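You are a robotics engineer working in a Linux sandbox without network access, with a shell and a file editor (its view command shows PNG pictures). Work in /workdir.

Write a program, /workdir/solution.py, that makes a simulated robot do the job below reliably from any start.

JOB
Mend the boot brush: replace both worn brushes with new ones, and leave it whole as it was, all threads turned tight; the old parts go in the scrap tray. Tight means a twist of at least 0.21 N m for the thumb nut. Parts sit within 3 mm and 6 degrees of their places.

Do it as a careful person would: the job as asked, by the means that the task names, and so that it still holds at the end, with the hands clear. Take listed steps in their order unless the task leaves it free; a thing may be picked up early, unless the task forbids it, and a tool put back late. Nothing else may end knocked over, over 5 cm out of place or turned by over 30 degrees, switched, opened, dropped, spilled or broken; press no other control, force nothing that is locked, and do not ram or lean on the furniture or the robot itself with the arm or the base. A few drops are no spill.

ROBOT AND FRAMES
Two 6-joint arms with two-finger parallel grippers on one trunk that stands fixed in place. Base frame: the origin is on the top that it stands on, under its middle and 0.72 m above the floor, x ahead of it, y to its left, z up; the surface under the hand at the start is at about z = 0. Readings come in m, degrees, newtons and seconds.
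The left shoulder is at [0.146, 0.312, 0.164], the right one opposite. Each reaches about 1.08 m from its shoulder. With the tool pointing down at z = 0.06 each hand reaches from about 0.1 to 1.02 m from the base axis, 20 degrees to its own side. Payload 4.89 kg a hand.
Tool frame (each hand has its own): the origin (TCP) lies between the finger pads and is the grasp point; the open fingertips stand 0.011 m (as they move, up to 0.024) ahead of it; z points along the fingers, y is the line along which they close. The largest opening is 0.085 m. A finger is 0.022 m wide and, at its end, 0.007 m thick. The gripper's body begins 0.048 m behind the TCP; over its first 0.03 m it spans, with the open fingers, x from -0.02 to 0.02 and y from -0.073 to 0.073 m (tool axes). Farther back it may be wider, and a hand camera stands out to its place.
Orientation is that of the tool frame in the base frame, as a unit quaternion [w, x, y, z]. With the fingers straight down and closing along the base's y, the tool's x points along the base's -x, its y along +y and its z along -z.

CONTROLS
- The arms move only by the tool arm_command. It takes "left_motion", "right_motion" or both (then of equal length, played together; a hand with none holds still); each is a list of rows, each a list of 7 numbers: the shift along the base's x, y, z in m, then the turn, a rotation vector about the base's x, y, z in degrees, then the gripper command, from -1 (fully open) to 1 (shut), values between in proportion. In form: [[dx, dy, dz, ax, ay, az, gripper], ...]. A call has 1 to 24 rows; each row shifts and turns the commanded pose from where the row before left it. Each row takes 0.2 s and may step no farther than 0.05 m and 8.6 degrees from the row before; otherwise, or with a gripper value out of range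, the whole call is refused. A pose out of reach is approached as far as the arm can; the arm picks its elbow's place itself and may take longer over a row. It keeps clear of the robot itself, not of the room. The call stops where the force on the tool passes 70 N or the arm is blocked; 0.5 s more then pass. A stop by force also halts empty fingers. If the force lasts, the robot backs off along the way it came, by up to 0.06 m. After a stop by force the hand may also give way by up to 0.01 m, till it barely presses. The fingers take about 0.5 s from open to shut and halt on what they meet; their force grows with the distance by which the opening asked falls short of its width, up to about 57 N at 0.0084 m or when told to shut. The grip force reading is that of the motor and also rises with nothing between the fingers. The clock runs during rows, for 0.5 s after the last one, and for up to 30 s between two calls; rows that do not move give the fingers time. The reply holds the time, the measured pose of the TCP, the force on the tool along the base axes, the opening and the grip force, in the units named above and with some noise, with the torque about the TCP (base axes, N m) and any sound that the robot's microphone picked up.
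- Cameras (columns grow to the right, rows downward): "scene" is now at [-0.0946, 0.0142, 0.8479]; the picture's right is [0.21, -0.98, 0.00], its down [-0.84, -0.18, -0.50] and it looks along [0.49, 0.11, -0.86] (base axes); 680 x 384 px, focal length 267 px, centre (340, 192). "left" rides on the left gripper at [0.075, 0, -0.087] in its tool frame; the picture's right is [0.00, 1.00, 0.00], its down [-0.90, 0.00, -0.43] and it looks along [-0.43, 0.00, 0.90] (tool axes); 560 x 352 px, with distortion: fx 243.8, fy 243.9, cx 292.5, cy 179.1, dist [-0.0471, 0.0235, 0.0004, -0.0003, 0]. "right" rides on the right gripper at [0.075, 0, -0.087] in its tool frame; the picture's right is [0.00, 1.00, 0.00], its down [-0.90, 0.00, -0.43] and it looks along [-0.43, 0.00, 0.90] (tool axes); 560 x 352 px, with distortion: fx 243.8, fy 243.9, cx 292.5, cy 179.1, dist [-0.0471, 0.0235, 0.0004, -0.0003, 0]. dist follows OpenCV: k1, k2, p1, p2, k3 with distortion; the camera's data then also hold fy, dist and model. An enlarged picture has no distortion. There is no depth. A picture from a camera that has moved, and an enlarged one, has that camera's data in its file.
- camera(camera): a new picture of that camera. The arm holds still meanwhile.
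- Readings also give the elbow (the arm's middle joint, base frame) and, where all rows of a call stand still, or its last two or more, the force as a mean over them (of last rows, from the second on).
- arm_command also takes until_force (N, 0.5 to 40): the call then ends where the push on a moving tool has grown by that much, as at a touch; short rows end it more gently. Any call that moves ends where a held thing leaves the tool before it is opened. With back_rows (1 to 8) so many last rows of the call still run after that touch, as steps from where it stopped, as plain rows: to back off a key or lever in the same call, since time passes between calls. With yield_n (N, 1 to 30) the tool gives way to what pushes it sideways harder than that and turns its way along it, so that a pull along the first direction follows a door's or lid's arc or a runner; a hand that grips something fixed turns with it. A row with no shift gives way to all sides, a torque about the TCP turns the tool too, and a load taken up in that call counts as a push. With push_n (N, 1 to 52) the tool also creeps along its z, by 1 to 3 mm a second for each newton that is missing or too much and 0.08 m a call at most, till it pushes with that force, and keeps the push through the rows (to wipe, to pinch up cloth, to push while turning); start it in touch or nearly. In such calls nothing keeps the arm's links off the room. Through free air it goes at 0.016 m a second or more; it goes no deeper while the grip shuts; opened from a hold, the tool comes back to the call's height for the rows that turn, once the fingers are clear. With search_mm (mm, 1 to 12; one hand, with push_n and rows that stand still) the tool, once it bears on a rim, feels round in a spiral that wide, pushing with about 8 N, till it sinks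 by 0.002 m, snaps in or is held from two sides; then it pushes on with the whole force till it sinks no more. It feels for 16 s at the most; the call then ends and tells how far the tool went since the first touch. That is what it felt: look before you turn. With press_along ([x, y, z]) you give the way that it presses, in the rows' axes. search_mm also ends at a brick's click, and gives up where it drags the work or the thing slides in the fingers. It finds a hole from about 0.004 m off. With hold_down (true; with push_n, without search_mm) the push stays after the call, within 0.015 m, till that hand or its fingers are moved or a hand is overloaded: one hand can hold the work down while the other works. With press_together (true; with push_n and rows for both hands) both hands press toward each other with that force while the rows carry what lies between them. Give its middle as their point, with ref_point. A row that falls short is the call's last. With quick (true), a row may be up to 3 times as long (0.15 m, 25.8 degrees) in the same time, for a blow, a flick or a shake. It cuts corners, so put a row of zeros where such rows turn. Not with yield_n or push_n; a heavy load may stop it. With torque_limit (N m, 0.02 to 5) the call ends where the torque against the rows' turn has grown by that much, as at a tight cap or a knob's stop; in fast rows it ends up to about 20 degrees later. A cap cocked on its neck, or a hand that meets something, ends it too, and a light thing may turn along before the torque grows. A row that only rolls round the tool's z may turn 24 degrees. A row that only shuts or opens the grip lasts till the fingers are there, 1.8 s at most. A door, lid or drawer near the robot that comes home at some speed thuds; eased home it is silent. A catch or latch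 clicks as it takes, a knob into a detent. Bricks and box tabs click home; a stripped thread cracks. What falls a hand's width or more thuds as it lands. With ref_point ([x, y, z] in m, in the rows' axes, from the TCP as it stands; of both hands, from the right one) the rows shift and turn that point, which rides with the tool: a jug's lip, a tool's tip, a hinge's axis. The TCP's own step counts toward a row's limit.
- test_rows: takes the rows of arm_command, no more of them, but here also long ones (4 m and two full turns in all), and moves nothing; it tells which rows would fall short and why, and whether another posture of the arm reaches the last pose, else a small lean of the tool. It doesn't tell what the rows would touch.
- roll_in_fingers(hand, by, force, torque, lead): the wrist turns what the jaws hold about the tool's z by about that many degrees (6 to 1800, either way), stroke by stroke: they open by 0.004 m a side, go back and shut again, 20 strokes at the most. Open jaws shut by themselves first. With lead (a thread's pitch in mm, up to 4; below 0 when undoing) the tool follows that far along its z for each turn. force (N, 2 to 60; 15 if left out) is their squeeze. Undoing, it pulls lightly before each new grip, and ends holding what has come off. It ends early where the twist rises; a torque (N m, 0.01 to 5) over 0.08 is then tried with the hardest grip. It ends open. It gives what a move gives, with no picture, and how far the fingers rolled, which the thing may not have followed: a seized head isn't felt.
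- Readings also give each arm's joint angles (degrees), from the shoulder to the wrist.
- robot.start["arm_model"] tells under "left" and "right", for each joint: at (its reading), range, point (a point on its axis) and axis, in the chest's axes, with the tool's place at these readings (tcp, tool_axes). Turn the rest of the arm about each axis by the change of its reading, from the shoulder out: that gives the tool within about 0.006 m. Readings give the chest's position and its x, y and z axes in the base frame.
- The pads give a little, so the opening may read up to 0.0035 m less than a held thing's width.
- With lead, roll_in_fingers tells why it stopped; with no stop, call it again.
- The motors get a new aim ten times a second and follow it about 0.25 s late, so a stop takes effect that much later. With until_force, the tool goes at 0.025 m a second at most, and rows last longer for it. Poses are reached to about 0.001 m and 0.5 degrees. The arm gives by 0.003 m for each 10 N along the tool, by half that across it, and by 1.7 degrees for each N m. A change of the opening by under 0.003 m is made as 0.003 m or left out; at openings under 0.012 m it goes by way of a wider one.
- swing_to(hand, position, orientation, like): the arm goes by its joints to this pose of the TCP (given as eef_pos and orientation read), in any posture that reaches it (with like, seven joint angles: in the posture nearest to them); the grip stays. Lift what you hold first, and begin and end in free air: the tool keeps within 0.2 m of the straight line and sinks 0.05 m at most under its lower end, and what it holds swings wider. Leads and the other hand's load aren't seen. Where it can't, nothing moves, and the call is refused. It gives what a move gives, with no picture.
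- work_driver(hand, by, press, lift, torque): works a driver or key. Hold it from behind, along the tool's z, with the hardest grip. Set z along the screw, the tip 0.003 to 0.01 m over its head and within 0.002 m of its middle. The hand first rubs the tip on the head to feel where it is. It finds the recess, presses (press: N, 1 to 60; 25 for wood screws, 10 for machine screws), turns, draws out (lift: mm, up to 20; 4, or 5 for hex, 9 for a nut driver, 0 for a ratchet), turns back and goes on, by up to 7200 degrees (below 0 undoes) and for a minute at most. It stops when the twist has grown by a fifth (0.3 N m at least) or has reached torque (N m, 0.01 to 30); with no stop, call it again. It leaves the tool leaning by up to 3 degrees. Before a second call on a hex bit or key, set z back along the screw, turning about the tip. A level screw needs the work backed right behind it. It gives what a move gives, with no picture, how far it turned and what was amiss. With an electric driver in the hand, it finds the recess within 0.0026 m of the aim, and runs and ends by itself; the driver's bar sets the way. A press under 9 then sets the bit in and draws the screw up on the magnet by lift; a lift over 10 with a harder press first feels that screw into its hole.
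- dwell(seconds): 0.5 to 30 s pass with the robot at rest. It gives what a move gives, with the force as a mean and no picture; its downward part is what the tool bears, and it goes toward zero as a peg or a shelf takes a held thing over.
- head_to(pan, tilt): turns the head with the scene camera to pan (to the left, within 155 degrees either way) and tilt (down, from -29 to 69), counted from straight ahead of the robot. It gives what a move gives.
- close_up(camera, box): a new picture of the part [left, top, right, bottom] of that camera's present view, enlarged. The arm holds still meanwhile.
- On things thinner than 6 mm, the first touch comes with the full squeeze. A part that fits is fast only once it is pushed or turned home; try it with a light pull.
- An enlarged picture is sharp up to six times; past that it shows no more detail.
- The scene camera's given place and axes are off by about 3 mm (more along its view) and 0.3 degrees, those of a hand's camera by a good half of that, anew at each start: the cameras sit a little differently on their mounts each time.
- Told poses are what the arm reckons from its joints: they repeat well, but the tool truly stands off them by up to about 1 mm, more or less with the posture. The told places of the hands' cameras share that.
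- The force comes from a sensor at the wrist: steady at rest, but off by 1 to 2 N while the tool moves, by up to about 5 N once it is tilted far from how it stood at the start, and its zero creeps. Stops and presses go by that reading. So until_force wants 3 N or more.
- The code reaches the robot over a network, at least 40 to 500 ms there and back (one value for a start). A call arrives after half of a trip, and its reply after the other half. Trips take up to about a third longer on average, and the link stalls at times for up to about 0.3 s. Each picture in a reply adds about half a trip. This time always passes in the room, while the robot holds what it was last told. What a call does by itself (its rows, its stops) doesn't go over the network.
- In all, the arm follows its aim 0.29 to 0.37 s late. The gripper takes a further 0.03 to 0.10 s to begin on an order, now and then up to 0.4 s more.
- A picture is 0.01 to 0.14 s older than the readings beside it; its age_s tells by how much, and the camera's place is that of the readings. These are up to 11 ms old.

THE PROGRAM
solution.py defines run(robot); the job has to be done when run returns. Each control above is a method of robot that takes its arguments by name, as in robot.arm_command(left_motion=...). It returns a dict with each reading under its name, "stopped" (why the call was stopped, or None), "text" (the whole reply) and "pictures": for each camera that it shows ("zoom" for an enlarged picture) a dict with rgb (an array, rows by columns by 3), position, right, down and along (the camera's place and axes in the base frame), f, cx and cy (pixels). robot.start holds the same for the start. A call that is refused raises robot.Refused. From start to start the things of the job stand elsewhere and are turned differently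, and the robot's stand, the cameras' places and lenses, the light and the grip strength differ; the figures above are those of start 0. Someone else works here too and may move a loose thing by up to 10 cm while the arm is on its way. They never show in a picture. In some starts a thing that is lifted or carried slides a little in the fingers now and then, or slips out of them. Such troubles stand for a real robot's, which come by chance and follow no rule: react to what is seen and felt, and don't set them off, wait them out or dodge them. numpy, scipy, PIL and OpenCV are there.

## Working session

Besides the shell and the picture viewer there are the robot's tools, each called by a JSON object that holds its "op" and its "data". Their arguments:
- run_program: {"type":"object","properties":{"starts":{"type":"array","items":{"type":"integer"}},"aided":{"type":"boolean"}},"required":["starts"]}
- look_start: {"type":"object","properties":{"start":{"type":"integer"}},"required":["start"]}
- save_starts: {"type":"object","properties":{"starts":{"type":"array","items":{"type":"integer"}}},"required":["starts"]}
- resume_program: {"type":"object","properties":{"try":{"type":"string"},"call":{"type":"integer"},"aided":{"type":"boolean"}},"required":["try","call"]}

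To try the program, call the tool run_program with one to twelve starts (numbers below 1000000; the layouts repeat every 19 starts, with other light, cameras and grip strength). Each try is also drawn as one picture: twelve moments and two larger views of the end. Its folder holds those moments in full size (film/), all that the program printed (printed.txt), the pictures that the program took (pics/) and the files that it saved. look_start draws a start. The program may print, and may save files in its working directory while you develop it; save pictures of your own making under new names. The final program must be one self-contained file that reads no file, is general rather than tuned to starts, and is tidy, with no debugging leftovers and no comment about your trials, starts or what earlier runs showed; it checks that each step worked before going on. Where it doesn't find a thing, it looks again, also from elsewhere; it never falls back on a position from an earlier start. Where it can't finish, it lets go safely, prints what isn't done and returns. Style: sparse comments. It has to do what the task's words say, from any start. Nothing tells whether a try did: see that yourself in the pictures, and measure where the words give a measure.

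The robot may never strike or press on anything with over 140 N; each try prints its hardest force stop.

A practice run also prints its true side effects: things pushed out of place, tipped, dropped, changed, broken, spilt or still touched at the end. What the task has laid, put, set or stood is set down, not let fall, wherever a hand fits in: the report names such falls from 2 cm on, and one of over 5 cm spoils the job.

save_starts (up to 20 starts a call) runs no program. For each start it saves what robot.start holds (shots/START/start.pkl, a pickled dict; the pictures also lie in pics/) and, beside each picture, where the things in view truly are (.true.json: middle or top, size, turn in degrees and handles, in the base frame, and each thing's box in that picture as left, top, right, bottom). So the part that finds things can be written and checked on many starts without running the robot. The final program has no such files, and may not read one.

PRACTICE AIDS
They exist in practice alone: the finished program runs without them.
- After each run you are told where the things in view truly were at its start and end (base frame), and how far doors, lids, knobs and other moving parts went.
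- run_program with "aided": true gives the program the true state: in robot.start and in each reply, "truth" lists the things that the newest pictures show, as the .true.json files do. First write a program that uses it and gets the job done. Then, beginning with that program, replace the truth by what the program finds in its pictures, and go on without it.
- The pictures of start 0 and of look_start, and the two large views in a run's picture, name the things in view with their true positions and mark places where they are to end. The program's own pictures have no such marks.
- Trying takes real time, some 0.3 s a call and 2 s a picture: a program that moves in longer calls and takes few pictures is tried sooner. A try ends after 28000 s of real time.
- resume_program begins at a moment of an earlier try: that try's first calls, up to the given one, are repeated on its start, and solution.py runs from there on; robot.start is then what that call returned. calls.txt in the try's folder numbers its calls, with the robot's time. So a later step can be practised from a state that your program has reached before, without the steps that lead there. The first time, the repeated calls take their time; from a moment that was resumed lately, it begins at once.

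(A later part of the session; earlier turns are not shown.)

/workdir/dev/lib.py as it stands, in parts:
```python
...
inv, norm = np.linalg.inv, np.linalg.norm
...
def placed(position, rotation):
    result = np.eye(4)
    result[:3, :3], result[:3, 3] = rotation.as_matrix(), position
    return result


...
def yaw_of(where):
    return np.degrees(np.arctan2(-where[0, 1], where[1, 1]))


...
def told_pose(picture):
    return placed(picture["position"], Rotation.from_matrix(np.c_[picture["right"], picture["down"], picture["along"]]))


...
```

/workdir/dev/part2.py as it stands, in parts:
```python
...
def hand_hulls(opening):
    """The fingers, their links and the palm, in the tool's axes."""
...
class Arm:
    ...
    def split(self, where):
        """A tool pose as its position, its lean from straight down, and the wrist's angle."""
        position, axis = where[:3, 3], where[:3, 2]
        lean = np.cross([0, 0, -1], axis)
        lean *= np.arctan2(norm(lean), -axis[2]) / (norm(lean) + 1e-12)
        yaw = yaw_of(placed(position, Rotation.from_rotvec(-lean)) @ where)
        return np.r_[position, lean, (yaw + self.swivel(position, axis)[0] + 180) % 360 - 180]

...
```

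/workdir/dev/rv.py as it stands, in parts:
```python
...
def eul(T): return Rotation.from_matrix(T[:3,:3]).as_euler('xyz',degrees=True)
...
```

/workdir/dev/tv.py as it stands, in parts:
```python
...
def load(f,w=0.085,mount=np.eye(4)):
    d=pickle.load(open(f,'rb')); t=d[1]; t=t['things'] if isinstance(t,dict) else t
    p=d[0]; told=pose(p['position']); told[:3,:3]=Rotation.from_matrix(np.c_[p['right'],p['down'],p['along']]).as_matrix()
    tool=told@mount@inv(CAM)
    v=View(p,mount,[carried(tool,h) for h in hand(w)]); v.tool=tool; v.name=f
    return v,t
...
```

```bash
cd /workdir && W=200 dev/lg 014_start5 ' tighten ' 1 34; grep -n "out of reach" runs/014_start0/log.txt | head -2 | cut -c1-420
```

```text
[1229.0|c563] tighten thumb nut#5
[1229.0|c563] approach thumb nut#5
[1229.0|c564] > 1 [312.5 301.9 174.9][-0.7 2.4 -37.8]v j -40.5 F[0.4,0.0,-0.5] M [0.03,0.07,0.0] w 0.0429 0.0 
[1230.7|c564] travel [310.7 108.9 175.6][-0.1 -0.1 10.4]v
[1230.7|c565] > 8 [310. 108.9 175.4][0. 0.3 11.]v j 42.4 F[0.5,0.5,-0.4] M [-0.04,0.08,0.02] w 0.0429 0.0 
[1233.4|c565] observe thumb nut#5
[1233.4|c566] FIT111 v[108] thumb nut [310.3 108.5 111.6][-0. -0.2 -4.6] val 1.13 e 0.80 l 0.67 err [-0.7 -1.5 0.6] yaw 55.0 tilt 0
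[1233.4|c566] close_on thumb nut#5 [310.3 108.5 130.6][-0.1 -0.2 10.4]v
[1233.4|c567] > 1 [310.2 109.3 165.9][-0. -0.1 10.9]v j 42.5 F[1.0,0.3,0.0] M [-0.02,0.16,0.04] w 0.0429 0.0 
[1235.1|c568] > 9 {uf8} [310.1 108.9 130.8][-0. -0.1 10.9]v j 42.6 F[0.1,0.7,-0.4] M [-0.07,0.02,0.03] w 0.0429 0.1 
[1237.8|c569] > 1 [309.9 109.8 130.6][0.2 -0.1 11.]v j 42.6 F[0.0,4.6,0.2] M [-0.08,0.05,0.03] w 0.0293 47.9 
[1239.0|c570] > 24 {tl0.42} [310. 110.2 130.5][0.1 0.1 -26.6]v j 4.9 F[0.9,1.5,0.0] M [-0.29,0.17,-0.01] w 0.0293 48.0 ['stop 22  torque
[1245.5|c571] > 0 {'seconds': 0.5} [310. 110.3 130.4][0.1 0.1 -26.2]v j 5.3 F[-0.4,1.6,0.7] M [-0.06,0.08,0.39] w 0.0293 47.5 
[1245.5|c571] release
[1245.5|c572] > 1 [310. 110.3 130.4][0.1 0.1 -26.2]v j 5.3 F[0.0,0.6,0.0] M [-0.06,0.0,0.02] w 0.038 0.0 
[1247.9|c573] > 2 [310. 110.3 175.6][0.1 0. -26.2]v j 5.3 F[-0.2,0.6,-0.3] M [-0.06,-0.02,0.04] w 0.038 0.0 
[1249.2|c573] tighten thumb nut#7
[1249.2|c573] approach thumb nut#7
[1249.2|c574] > 1 [310.1 110.3 175.5][0.1 0.1 -26.2]v j 5.3 F[0.0,0.7,-0.1] M [-0.07,0.02,0.03] w 0.0432 0.2 
[1250.5|c574] travel [426.6 301.2 175.4][-0.1 -0.2 10.]v
[1250.5|c575] > 6 [426.2 301.3 175.6][-0.2 -0.2 10.1]v j 7.6 F[0.3,0.8,-0.4] M [-0.09,0.05,0.0] w 0.0432 0.0 
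[1252.6|c575] observe thumb nut#7
[1252.6|c576] FIT112 v[109] thumb nut [426.6 300.2 111.4][0. -0.3 -5.] val 1.17 e 0.87 l 0.60 err [-0.4 -1.8 0.4] yaw 55.0 tilt 0
[1252.6|c576] close_on thumb nut#7 [426.5 300.2 130.4][-0.1 -0.3 10.]v
[1252.6|c577] > 1 [426.6 300.4 165.5][-0.1 -0.3 10.1]v j 7.8 F[0.6,0.6,0.1] M [-0.06,0.11,0.02] w 0.0432 0.1 
[1254.3|c578] > 9 {uf8} [426.7 300.2 130.8][-0.1 -0.3 10.1]v j 7.8 F[1.0,0.6,0.5] M [-0.06,0.17,0.03] w 0.0432 0.0 
[1257.0|c579] > 1 [426.6 301.4 131.1][0.1 -0.4 10.2]v j 7.8 F[1.2,8.7,2.7] M [-0.12,0.13,0.03] w 0.0296 47.2 
[1258.9|c580] > 24 {tl0.42} [426.7 301.4 130.9][0.5 -0.2 -26.4]v j -28.6 F[0.7,1.0,0.0] M [-0.05,0.08,-0.11] w 0.0296 48.0 ['stop 22  torque
[1265.4|c581] > 0 {'seconds': 0.5} [426.7 301.4 130.8][0.4 -0.1 -25.9]v j -28.1 F[1.7,1.2,0.2] M [-0.33,0.26,0.19] w 0.0293 47.8 
[1265.4|c582] > 24 {tl0.42} [426.7 301.5 130.7][0.1 -0.1 -30.9]v j -33.3 F[0.6,0.6,0.9] M [-0.15,0.25,-0.09] w 0.0293 47.2 ['stop 6  torque
[1269.0|c583] > 0 {'seconds': 0.5} [426.7 301.5 130.7][0.1 -0.2 -30.5]v j -32.9 F[-1.2,0.9,2.3] M [-0.19,0.17,0.0] w 0.0293 47.5 
[1269.0|c584] > 24 {tl0.42} [426.7 301.6 130.6][0.1 -0.2 -34.3]v j -36.9 F[0.6,0.8,-0.3] M [-0.09,0.08,-0.12] w 0.0296 47.2 ['stop 5  torque
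[1272.1|c585] > 0 {'seconds': 0.5} [426.8 301.6 130.6][-0. -0.3 -33.8]v j -36.4 F[-0.9,0.4,1.5] M [-0.16,0.16,-0.03] w 0.0293 47.6 
[1272.1|c586] > 24 {tl0.42} [426.9 301.5 130.2][-0. -0.3 -34.4]v j -36.9 F[0.9,0.9,0.1] M [-0.09,0.13,-0.13] w 0.0296 47.3 ['stop 5  torque
620:[ 818.0| 1318|c378]      > 13  [ 380.  -171.3  475. ][-0.9 14.9 -2.4]v j 42.8 F [0.1, -0.4, -0.7] M [0.02, 0.05, -0.04] w 0.0384 0.0 ['left hand out of reach, approached as far as the arm can: row 12 (row 12: joint 3 at its end (1 is at the shoulder); short by 0.011 m and 0.0 degrees)']
```

```bash
cd /workdir && grep -h " tray " runs/014_start*/log.txt | sed 's/  */ /g' | cut -c1-170; W=200 dev/lg 014_start5 ' run_down ' 1 40
```

```text
[ 17.0| 17|c8] FIT3 v[1, 2] tray [ 372.7 -270.9 9. ][ 0. 0. -0.3] val 1.02 e 0.54 l 0.96 
[ 560.7| 978|c234] FIT44 v[41] tray [ 368.5 -270.2 9. ][ 0. 0. -0.1] val 1.03 e 0.62 l 0.82 
[ 603.3| 1032|c257] FIT49 v[46] tray [ 369. -268.5 9. ][0. 0. 0.] val 1.01 e 0.65 l 0.71 
[ 14.6| 15|c8] FIT3 v[1, 2] tray [ 371.7 -266.5 9. ][0. 0. 0.] val 1.03 e 0.62 l 0.82 
[ 478.7| 845|c226] FIT42 v[39] tray [ 370.9 -270.9 9. ][0. 0. 0.2] val 1.05 e 0.59 l 0.91 
[ 517.7| 898|c254] FIT49 v[46] tray [ 371.8 -270. 9. ][ 0. 0. -0.] val 1.05 e 0.66 l 0.79 
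[1143.6| 1995|c581] FIT113 v[109, 110] tray [ 372.5 -269.7 9. ][ 0. 0. -0.1] val 0.94 e 0.65 l 0.59 
[1182.0| 2050|c606] FIT116 v[112, 113] tray [ 373. -269.9 9. ][ 0. 0. -0.1] val 0.92 e 0.63 l 0.59 
[1220.3| 2103|c631] FIT119 v[115, 116] tray [ 372.8 -269.7 9. ][ 0. 0. -0.2] val 0.93 e 0.64 l 0.59 
[ 14.9| 16|c8] FIT3 v[1, 2] tray [ 369.1 -266.8 9. ][ 0. 0. -0.] val 1.09 e 0.65 l 0.88 
[ 504.7| 887|c232] FIT43 v[40] tray [ 361.3 -272.6 9. ][ 0. 0. -0.1] val 0.87 e 0.49 l 0.77 
[ 544.1| 943|c257] FIT49 v[46] tray [ 368.2 -269.3 9. ][0. 0. 0.1] val 0.92 e 0.57 l 0.69 
[1207.1| 2081|c596] FIT115 v[111, 112] tray [ 367. -269.8 9. ][ 0. 0. -0.] val 0.99 e 0.62 l 0.74 
[1246.3| 2134|c621] FIT118 v[114, 115] tray [ 369.3 -269.9 9. ][0. 0. 0.2] val 1.02 e 0.65 l 0.74 
[1286.4| 2193|c646] FIT121 v[117, 118] tray [ 369.3 -269.7 9. ][0. 0. 0.1] val 1.00 e 0.66 l 0.69 
[ 15.3| 17|c8] FIT3 v[1, 2] tray [ 369.8 -276. 9. ][0. 0. 0.5] val 1.05 e 0.58 l 0.94 
[ 525.8| 935|c228] FIT43 v[40] tray [ 368.4 -285.9 9. ][0. 0. 0.2] val 0.88 e 0.42 l 0.92 
[ 567.0| 1001|c252] FIT48 v[45] tray [ 377.5 -276.5 9. ][ 0. 0. -0.2] val 0.73 e 0.41 l 0.65 
[ 567.0| 1001|c252] !! Trouble("the tray isn't where it was")
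[ 595.0| 1042|c272] FIT55 v[51, 52] tray [ 371.1 -274.1 9. ][0. 0. 0.4] val 1.07 e 0.67 l 0.80 
[ 613.1| 1066|c283] FIT57 v[54] tray [ 381.6 -272.9 9. ][0. 0. 0.1] val 1.04 e 0.59 l 0.91 
[1295.6| 2178|c597] FIT114 v[110, 111] tray [ 371.3 -275.3 9. ][0. 0. 0.5] val 1.01 e 0.66 l 0.70 
[1338.4| 2238|c622] FIT117 v[113, 114] tray [ 370.7 -275.3 9. ][0. 0. 0.2] val 1.09 e 0.70 l 0.78 
[1380.2| 2299|c647] FIT120 v[116, 117] tray [ 371.3 -275.2 9. ][0. 0. 0.4] val 1.03 e 0.66 l 0.75 
[799.5|c406] run_down thumb nut#5
[799.5|c406] approach thumb nut#5
[799.5|c407] > 1 [311.3 110.1 182.6][-0.9 -0.2 166.1]v j -162.1 F[-0.3,0.6,-0.8] M [-0.07,-0.05,0.02] w 0.0432 0.1 
[800.6|c407] travel [310.9 110. 182.8][-0. -0.4 134.7]v
[800.6|c408] > 24 [311.5 110.3 182.2][0.6 0.3 -6.2]v j 25.3 F[-0.3,0.3,0.0] M [-0.01,-0.03,0.03] w 0.0432 0.1 
[806.4|c409] > 18 [311.7 110.3 182.5][-0.3 -0.5 134.6]v j 166.1 F[-0.6,0.4,-0.5] M [-0.03,-0.09,0.04] w 0.0432 0.1 
[810.8|c409] observe thumb nut#5
[810.8|c410] FIT89 v[86] thumb nut [310.4 110.4 118.6][-0.1 -0.3 148.2] val 1.12 e 0.79 l 0.65 err [-0.6 -1.6 0.6] yaw 28.0 tilt 0
[810.8|c410] close_on thumb nut#5 [310.7 110.6 137.6][-0. -0.3 133.2]v
[810.8|c411] > 1 [311.3 110.1 172.6][-0. -0.3 133.]v j 164.3 F[-0.4,0.1,0.0] M [0.01,-0.06,0.01] w 0.0432 0.0 
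[812.5|c412] > 9 {uf8} [311.5 110.6 137.1][-0.1 -0.3 133.1]v j 164.4 F[0.0,0.7,0.0] M [-0.07,0.0,0.02] w 0.0432 0.0 
[815.2|c413] > 1 [311.9 110.7 137.3][-0.2 -0.2 133.1]v j 164.5 F[3.2,2.0,0.0] M [-0.11,-0.03,0.02] w 0.0287 47.6 
[817.1|c414] > 17 {tl0.1} [312.1 111.3 135.9][-0.5 -0.1 160.7]v j -168.0 F[1.8,4.3,0.2] M [-0.08,-0.2,0.04] w 0.0287 18.0 
[821.8|c415] > 17 [311. 110.6 136.2][0.2 -0.5 130.6]v j 161.8 F[-0.4,0.3,-0.1] M [-0.03,-0.05,0.04] w 0.0412 0.0 
[826.6|c416] > 17 {tl0.1} [311.8 111.1 134.5][-0.6 -0.5 160.9]v j -167.6 F[2.0,4.3,0.4] M [-0.08,-0.15,0.05] w 0.0284 18.6 
[832.5|c417] > 17 [310.9 110.7 134.9][0.1 -0.8 130.7]v j 162.1 F[0.1,0.7,0.1] M [-0.09,0.0,0.03] w 0.0412 0.0 
[837.0|c418] > 17 {tl0.1} [312. 111.2 133.3][-0.6 -0.5 160.6]v j -168.0 F[1.5,3.5,-0.2] M [0.1,-0.11,0.06] w 0.0284 18.0 
[842.4|c419] > 17 [311.3 110.7 133.5][-0. -1. 130.7]v j 162.2 F[0.0,0.6,-0.6] M [-0.06,0.0,0.02] w 0.0412 0.1 
[846.9|c420] > 17 {tl0.1} [311.6 111.2 131.8][-0.9 -0.9 160.4]v j -168.0 F[-1.3,3.5,-0.1] M [0.05,-0.17,0.04] w 0.0284 17.8 
[853.6|c421] > 17 [311.4 110.9 132.3][-0.2 -0.9 130.5]v j 162.1 F[0.3,0.8,0.1] M [-0.1,0.03,0.03] w 0.0409 0.0 
[858.1|c422] > 17 {tl0.1} [311.4 111. 130.9][-0.7 -0.7 160.1]v j -168.3 F[-1.0,3.6,0.2] M [-0.06,-0.12,0.06] w 0.0284 18.0 
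[863.5|c423] > 17 [311.2 110.8 131.4][-0.1 -1.2 130.5]v j 161.9 F[0.1,0.7,-0.6] M [-0.06,0.0,0.03] w 0.0412 0.0 
[868.0|c424] > 17 {tl0.1} [311.5 110.9 129.9][-0.9 -0.9 160.5]v j -167.9 F[-0.8,3.6,-0.1] M [-0.12,-0.04,0.06] w 0.0284 18.3 
[873.4|c425] > 17 [311. 110.5 130.1][0.1 -1.2 130.5]v j 161.9 F[0.0,0.5,0.2] M [-0.05,0.01,0.03] w 0.0412 0.1 
[877.9|c426] > 17 {tl0.1} [311.3 111.3 128.6][-0.6 1.4 -82.6]v j -50.9 F[-0.6,0.1,0.0] M [-0.11,-0.13,-0.17] w 0.0287 15.9 ['stop 14  torque
[882.4|c427] > 4 [311.1 111.4 128.6][0.2 1.4 -50.1]v j -18.5 F[-0.6,1.2,-0.2] M [-0.17,0.06,-0.01] w 0.0287 45.1 
[884.1|c427] release
[884.1|c428] > 1 [311.1 111.4 128.6][0.2 1.4 -50.1]v j -18.5 F[-0.2,0.7,-0.4] M [-0.08,-0.03,0.01] w 0.0389 0.0 
[885.4|c429] > 2 [311.8 110.6 174.3][0.1 1.3 -50.1]v j -18.5 F[-0.2,1.0,-0.4] M [-0.12,-0.02,0.03] w 0.0389 0.2 
[886.6|c429] observe thumb nut#5
[886.6|c430] FIT90 v[87] thumb nut [310.5 109.9 111.6][-0.1 -0.1 -4.6] val 1.07 e 0.78 l 0.58 err [-0.5 -2.1 0.6] yaw 55.0 tilt 0
[886.6|c430] screw_on thumb nut#7
[886.6|c430] thread_on thumb nut#7 0.0075
[886.6|c430] seats thumb nut#7
[886.6|c430] fetch thumb nut#7 .
[886.6|c430] approach thumb nut#7 .
[886.6|c431] > 1 [311.9 110.6 174.1][0.2 1.4 -50.1]v j -18.5 F[-0.3,0.9,-0.5] M [-0.12,-0.03,0.02] w 0.0429 0.1 
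[888.5|c431] travel [259.3 -32.6 81.3][0. 0.2 -76.8]v
[888.5|c432] > 4 [258.5 -32.7 174.][0.1 0.2 -74.6]v j -23.9 F[-0.3,1.0,-0.5] M [-0.14,-0.05,0.02] w 0.0429 0.0 
[890.2|c433] > 3 [259.4 -31.9 81.5][-0. 0.3 -75.]v j -24.6 F[-0.1,1.1,-0.4] M [-0.15,0.0,0.03] w 0.0429 0.0 
```

```bash
cd /workdir && for r in runs/00[3-7]* runs/011* runs/012* runs/013*; do echo "$r $(wc -l < $r/calls.txt) $(tail -1 $r/calls.txt | cut -c1-60)"; done; grep -h "the torque" runs/014_start5/log.txt | head -1 | sed 's/.*\[.stopped/stopped/'; python dev/rv.py runs/014_start5 43 48 57 runs/014_start16 43 runs/014_start0 44 49
```

```text
runs/003_start0 17 17 21.7 s close_up
runs/004_start0 54 54 344.5 s close_up
runs/005_start0 387 387 695.6 s camera
runs/006_start0 517 517 888.6 s camera
runs/007_start0 553 553 1034.8 s arm_command
runs/011_start0 9 9 16.7 s camera
runs/011_start13 9 9 13.6 s camera
runs/011_start16 10 10 15.2 s camera
runs/011_start5 10 10 15.7 s camera
runs/012_start0 66 66 154.2 s arm_command
runs/012_start13 83 83 148.3 s arm_command
runs/012_start16 66 66 135.3 s arm_command
runs/012_start5 65 65 144.4 s arm_command
runs/013_start0 206 206 91.7 s test_rows
stopped in row 14 (left hand): the torque grew by the amount asked; the commanded pose is now the measured one']
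```

View /workdir/pics/a.png

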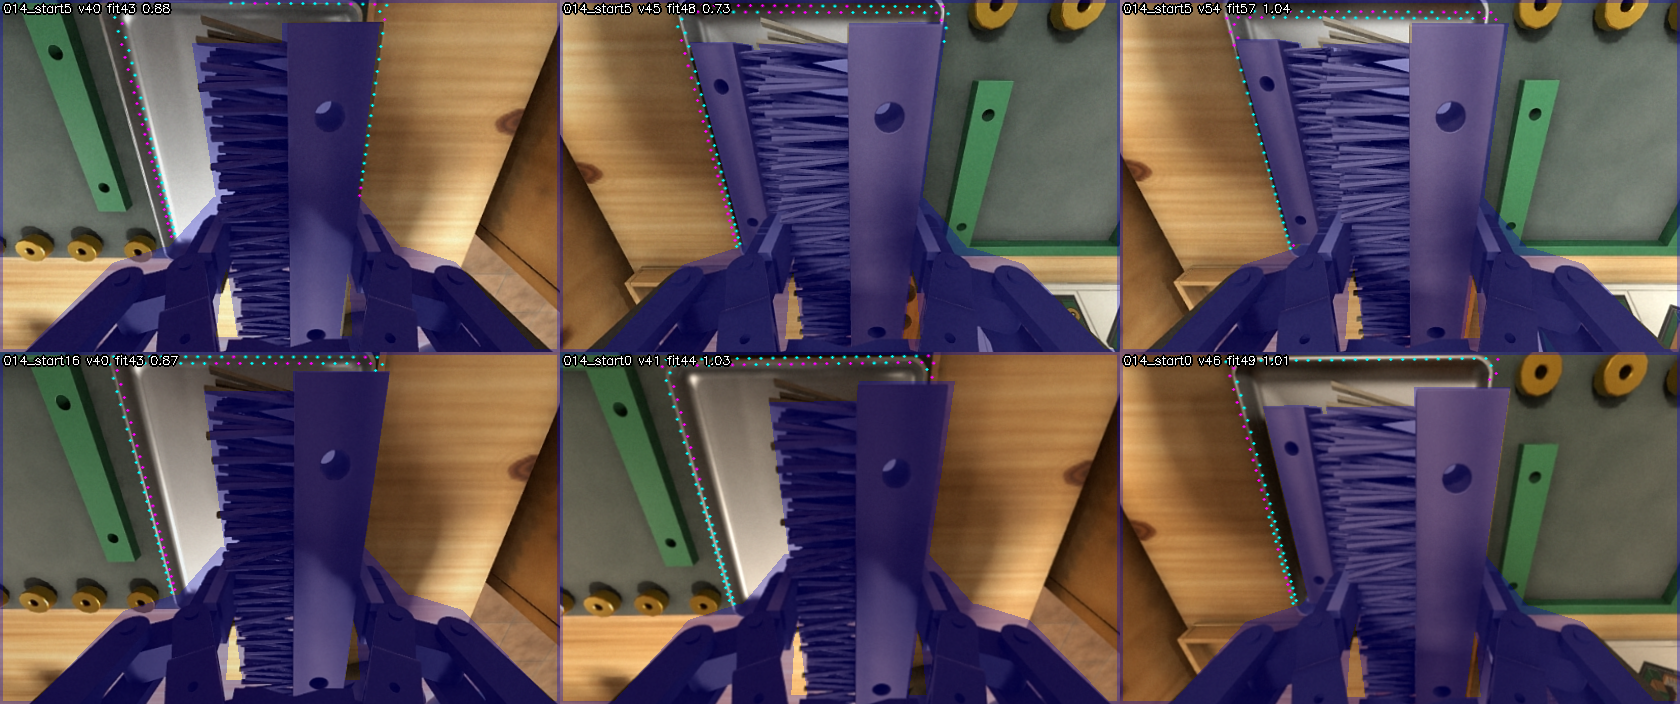

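```bash
cd /workdir && cat > dev/t10.py <<'E'
import re,sys,numpy as np
np.set_printoptions(precision=1,suppress=True,linewidth=200)
def nums(s): return np.array([float(x) for x in re.findall(r'-?\d+\.?\d*',s)])
for run in sys.argv[1:]:
    L=open(f'runs/{run}/log.txt').read().split('\n'); print(run)
    for i,l in enumerate(L):
        if 'close_on thumb nut' in l:
            f=[x for x in L[max(0,i-3):i] if 'FIT' in x]
            if not f or 'err' not in f[-1]: continue
            p=nums(f[-1].split('thumb nut')[1].split('val')[0]); e=nums(f[-1].split('err')[1])[:3]
            if p[2]<100: continue
            r=[x for x in L[i+1:i+6] if '  >' in x]
            g=lambda x:(nums(x[x.index('[',x.index('>')):].split(' j ')[0]),nums(x.split(' F ')[1].split('M')[0]))
            (a,Fa),(b,Fb)=g(r[1]),g(r[2]); y=np.radians(b[5]); u=np.array([-np.sin(y),np.cos(y)])
            print(f' t{l[1:7]} fit {p[:3]} err {e} yaw {b[5]:6.1f} | along jaws: err {e[:2]@u:4.1f} arrive {(a-p)[:2]@u:4.1f} closed {(b-p)[:2]@u:4.1f} F {(Fb-Fa)[:2]@u:4.1f}')
E
python dev/t10.py 014_start5 014_start13 014_start16 014_start0 | cut -c1-150 | awk 'NR<=13 || (NR>=16 && NR<=28) || NR>=34' | head -48
```

```text
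014_start5
 t  51.3 fit [311.7 112.5 111.1] err [-0.3 -1.5  0.1] yaw  165.1 | along jaws: err  1.5 arrive  0.4 closed -1.3 F -6.0
 t 156.9 fit [427.4 111.9 111.2] err [-0.6 -1.1  0.2] yaw -164.6 | along jaws: err  0.9 arrive -0.2 closed -1.4 F -5.1
 t 262.8 fit [427.4 302.9 111.2] err [-0.6 -2.1  0.2] yaw -164.7 | along jaws: err  1.9 arrive -0.5 closed -1.6 F -3.2
 t 364.6 fit [311.2 302.9 111.2] err [-0.8 -2.1  0.2] yaw   15.4 | along jaws: err -1.8 arrive  0.2 closed  1.3 F  2.4
 t 810.8 fit [310.4 110.4 118.6] err [-0.6 -1.6  0.6] yaw  133.1 | along jaws: err  1.5 arrive -0.9 closed -1.3 F -3.2
 t 923.4 fit [427.1 302.  118.6] err [-0.9 -1.   0.6] yaw  163.8 | along jaws: err  1.2 arrive -0.5 closed -1.1 F -2.6
 t1036.8 fit [426.7 109.6 118.7] err [-0.3 -1.4  0.7] yaw  129.6 | along jaws: err  1.1 arrive  0.4 closed -0.9 F -2.8
 t1149.3 fit [310.9 301.5 118.7] err [-0.1 -1.5  0.7] yaw  164.9 | along jaws: err  1.5 arrive  0.4 closed -1.2 F -5.8
 t1233.4 fit [310.3 108.5 111.6] err [-0.7 -1.5  0.6] yaw   11.0 | along jaws: err -1.3 arrive  0.4 closed  1.4 F  3.8
 t1252.6 fit [426.6 300.2 111.4] err [-0.4 -1.8  0.4] yaw   10.2 | along jaws: err -1.7 arrive -0.0 closed  1.2 F  7.9
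 t1303.6 fit [426.6 299.9 111.4] err [-0.4 -2.1  0.4] yaw   -7.6 | along jaws: err -2.1 arrive  0.7 closed  1.2 F  3.8
 t1346.4 fit [426.7 299.9 111.3] err [-0.3 -1.1  0.3] yaw   -8.3 | along jaws: err -1.1 arrive -0.7 closed  1.4 F  8.5
 t  47.7 fit [313.  113.9 110.9] err [ 1.  -0.1 -0.1] yaw -164.8 | along jaws: err  0.4 arrive  1.2 closed -0.5 F -3.3
 t 143.5 fit [429.4 113.9 111.4] err [ 1.4 -0.1  0.4] yaw -164.9 | along jaws: err  0.5 arrive -0.4 closed -0.3 F  1.3
 t 239.7 fit [429.6 305.6 111.3] err [ 1.6 -0.4  0.3] yaw -164.5 | along jaws: err  0.8 arrive  0.7 closed -0.1 F -4.8
 t 332.4 fit [314.7 305.6 111.3] err [ 0.7 -0.4  0.3] yaw   14.8 | along jaws: err -0.6 arrive -0.7 closed  0.1 F  2.4
 t 714.1 fit [314.2 113.6 118.6] err [1.2 0.6 0.6] yaw  135.4 | along jaws: err -1.3 arrive -0.2 closed  0.9 F  3.8
 t 817.8 fit [431.6 305.2 118.4] err [1.6 0.2 0.4] yaw  163.5 | along jaws: err -0.6 arrive  0.7 closed  0.5 F -0.4
 t 923.6 fit [430.6 113.  118.5] err [ 0.6 -0.   0.5] yaw  132.8 | along jaws: err -0.4 arrive -0.8 closed  0.8 F  6.1
 t1028.5 fit [316.3 305.7 118.6] err [ 1.3 -0.3  0.6] yaw  164.1 | along jaws: err -0.1 arrive -0.6 closed  0.6 F  4.4
 t1104.7 fit [315.6 113.7 111.5] err [ 0.6 -0.3  0.5] yaw   11.5 | along jaws: err -0.4 arrive -0.3 closed  0.4 F  2.9
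 t1150.4 fit [315.5 114.1 111.2] err [0.5 0.1 0.2] yaw   -7.0 | along jaws: err  0.2 arrive  0.4 closed -0.3 F -2.1
 t1188.7 fit [315.4 114.1 111.7] err [0.4 0.1 0.7] yaw   -8.7 | along jaws: err  0.2 arrive -0.8 closed -0.3 F  1.1
 t1226.8 fit [315.2 114.3 111.5] err [1.2 0.3 0.5] yaw  -10.4 | along jaws: err  0.5 arrive -0.7 closed -0.3 F  2.3
014_start16
 t 877.3 fit [425.4 305.2 118.4] err [-1.6  0.2  0.4] yaw  163.6 | along jaws: err  0.3 arrive -0.2 closed -0.3 F -1.2
 t 985.7 fit [424.8 113.6 118.5] err [-1.2  0.6  0.5] yaw  133.0 | along jaws: err  0.5 arrive  0.1 closed -0.5 F -2.4
 t1091.3 fit [308.1 305.1 118.4] err [-1.9  0.1  0.4] yaw  163.6 | along jaws: err  0.4 arrive  0.1 closed -0.4 F -2.4
 t1170.6 fit [308.4 113.5 111.3] err [-1.6  0.5  0.3] yaw  -13.0 | along jaws: err  0.1 arrive  0.1 closed -0.0 F  0.0
 t1213.8 fit [308.3 113.3 111.2] err [-1.7  0.3  0.2] yaw   -5.7 | along jaws: err  0.1 arrive -0.2 closed  0.1 F -0.7
 t1253.1 fit [308.2 113.4 111.4] err [-1.8  0.4  0.4] yaw   -6.0 | along jaws: err  0.2 arrive -0.5 closed -0.1 F  1.8
 t1293.2 fit [308.  113.3 111.2] err [-1.   0.3  0.2] yaw  -10.0 | along jaws: err  0.1 arrive  0.0 closed  0.4 F -0.6
014_start0
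 t  56.8 fit [311.5 114.8 111. ] err [-0.5  0.8 -0. ] yaw  164.8 | along jaws: err -0.6 arrive  1.3 closed  0.9 F -0.7
 t 164.2 fit [427.4 114.8 111.3] err [-0.6  0.8  0.3] yaw -164.9 | along jaws: err -0.9 arrive  0.2 closed  0.8 F  2.0
 t 269.4 fit [427.  307.  111.5] err [-1.   1.   0.5] yaw   15.1 | along jaws: err  1.2 arrive -0.2 closed -0.7 F -3.9
 t 387.4 fit [310.8 307.3 111.6] err [-0.2  0.3  0.6] yaw  -15.1 | along jaws: err  0.2 arrive -0.2 closed -0.7 F -3.6
```

```bash
cd /workdir && cat > dev/t11.py <<'E'
from rv import *
for run in ['runs/014_start5','runs/014_start13','runs/014_start16','runs/014_start0']:
    st=pickle.load(open(sorted(glob.glob(run+'/v/state*'))[2],'rb'))
    print(run,'mount',st['mount'][:3,3]*1000,eul(st['mount']),'eye',st['eye'][:3,3]*1000)
    for i in (1,3,6,7,8,9,10,13):
        p,m,bl,t=pickle.load(open(f'{run}/v/{i:03d}.pkl','rb'))
        A=hand_hulls(0.03)[4]; B=bl[4]
        R,_=Rotation.align_vectors(B-B.mean(0),A-A.mean(0)); T=placed(B.mean(0)-R.apply(A.mean(0)),R)
        E=inv(T)@told_pose(p)
        if run.endswith('t5'): print('  ',i,round(yaw_of(T)),E[:3,3]*1000,eul(E))
E
cd dev && cd .. && PYTHONPATH=dev python dev/t11.py; grep -m12 "FIT" runs/014_start5/log.txt | sed 's/  */ /g' | tail -7 | cut -c1-170;  grep -m1 -A22 " calibrate" runs/014_start5/log.txt | grep travel | sed 's/  */ /g'
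```

```text
[ 23.2| 26|c11] FIT6 v[3] thumb nut [310.2 111.4 110.9][0. 0. 0.2] val 1.34 e 0.87 l 0.95 err [-1.8 -2.6 -0.1] yaw -90.0 tilt 0
[ 25.2| 28|c13] FIT7 v[4] thumb nut [310.5 111.5 111.1][0. 0. 0.2] val 1.14 e 0.88 l 0.51 err [-1.5 -2.5 0.1] yaw -90.0 tilt 0
[ 27.5| 31|c15] FIT8 v[5] thumb nut [310. 111.6 110.9][0. 0. 0.4] val 1.20 e 0.82 l 0.77 err [-2. -2.4 -0.1] yaw -90.0 tilt 0
[ 29.5| 33|c17] FIT9 v[6] thumb nut [310. 111.6 110.7][0. 0. 0.2] val 1.13 e 0.79 l 0.68 err [-2. -2.4 -0.3] yaw -90.0 tilt 0
[ 34.4| 38|c19] FIT10 v[7] thumb nut [313. 112. 110.8][0. 0. 0.2] val 1.19 e 0.81 l 0.75 err [ 1. -2. -0.2] yaw -90.0 tilt 0
[ 36.6| 40|c21] FIT11 v[8] thumb nut [313. 113.1 110.8][0. 0. 0.2] val 1.34 e 0.86 l 0.95 err [ 1. -0.9 -0.2] yaw -90.0 tilt 0
[ 46.4| 49|c24] FIT12 v[9] thumb nut [311.5 114.1 110.7][0. 0. 0.2] val 0.96 e 0.90 l 0.12 err [-0.5 0.1 -0.3] yaw -90.0 tilt 0
[ 15.3| 19|c8] travel [370.3 72.9 161. ][ -0. 0. -31.5]v
[ 23.2| 26|c11] travel [377.9 162. 161. ][ -0. 0. -31.5]v
[ 25.2| 28|c13] travel [294.4 25.6 161. ][ -0. 0. -31.5]v
[ 27.5| 31|c15] travel [310.6 109.5 161. ][ -0. 0. -31.5]v
[ 29.5| 33|c17] travel [310.6 109.5 161. ][ 0. -0. 98.5]v
[ 34.4| 38|c19] travel [267. 164.2 161. ][ 0. -0. 128.5]v
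[ 36.6| 40|c21] travel [310.6 109.5 161. ][ 0. -0. -161.5]vTraceback (most recent call last):
  File "/workdir/dev/t11.py", line 1, in <module>
    from rv import *
  File "/workdir/dev/rv.py", line 2, in <module>
    from lib import *
  File "/workdir/dev/lib.py", line 6, in <module>
    import cv2
ModuleNotFoundError: No module named 'cv2'
```

```bash
cd /workdir && echo $PYTHONPATH; python dev/t11.py
```

```text
runs/014_start5 mount [ 1.57  0.02 -0.04] [-0.23 -0.04  0.15] eye [ 75.6  -1.6 -87.2]
   1 0 [ 75.32  -1.38 -87.24] [-25.45  -0.16  90.1 ]
   3 -31 [ 74.88  -1.28 -87.21] [-25.58  -0.    90.05]
   6 -31 [ 74.97  -1.99 -87.  ] [-25.46   0.13  89.94]
   7 99 [ 76.27   0.86 -87.03] [-25.37  -0.07  90.05]
   8 128 [ 76.31   1.72 -86.89] [-25.56  -0.08  90.08]
   9 -162 [ 74.03   1.41 -87.29] [-25.38   0.05  90.05]
   10 165 [ 75.12   1.37 -87.09] [-25.41   0.04  90.04]
   13 107 [ 76.4    0.83 -87.3 ] [-25.37   0.03  90.03]
runs/014_start13 mount [-0.86 -0.73 -3.82] [-0.17  0.11 -0.09] eye [ 73.5    0.05 -87.2 ]
runs/014_start16 mount [-0.34  0.65 -0.89] [-0.09 -0.05 -0.02] eye [ 76.4   0.  -87.1]
runs/014_start0 mount [-1.02 -1.51 -1.02] [ 0.2  -0.12  0.01] eye [ 75.73   0.8  -87.25]
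```

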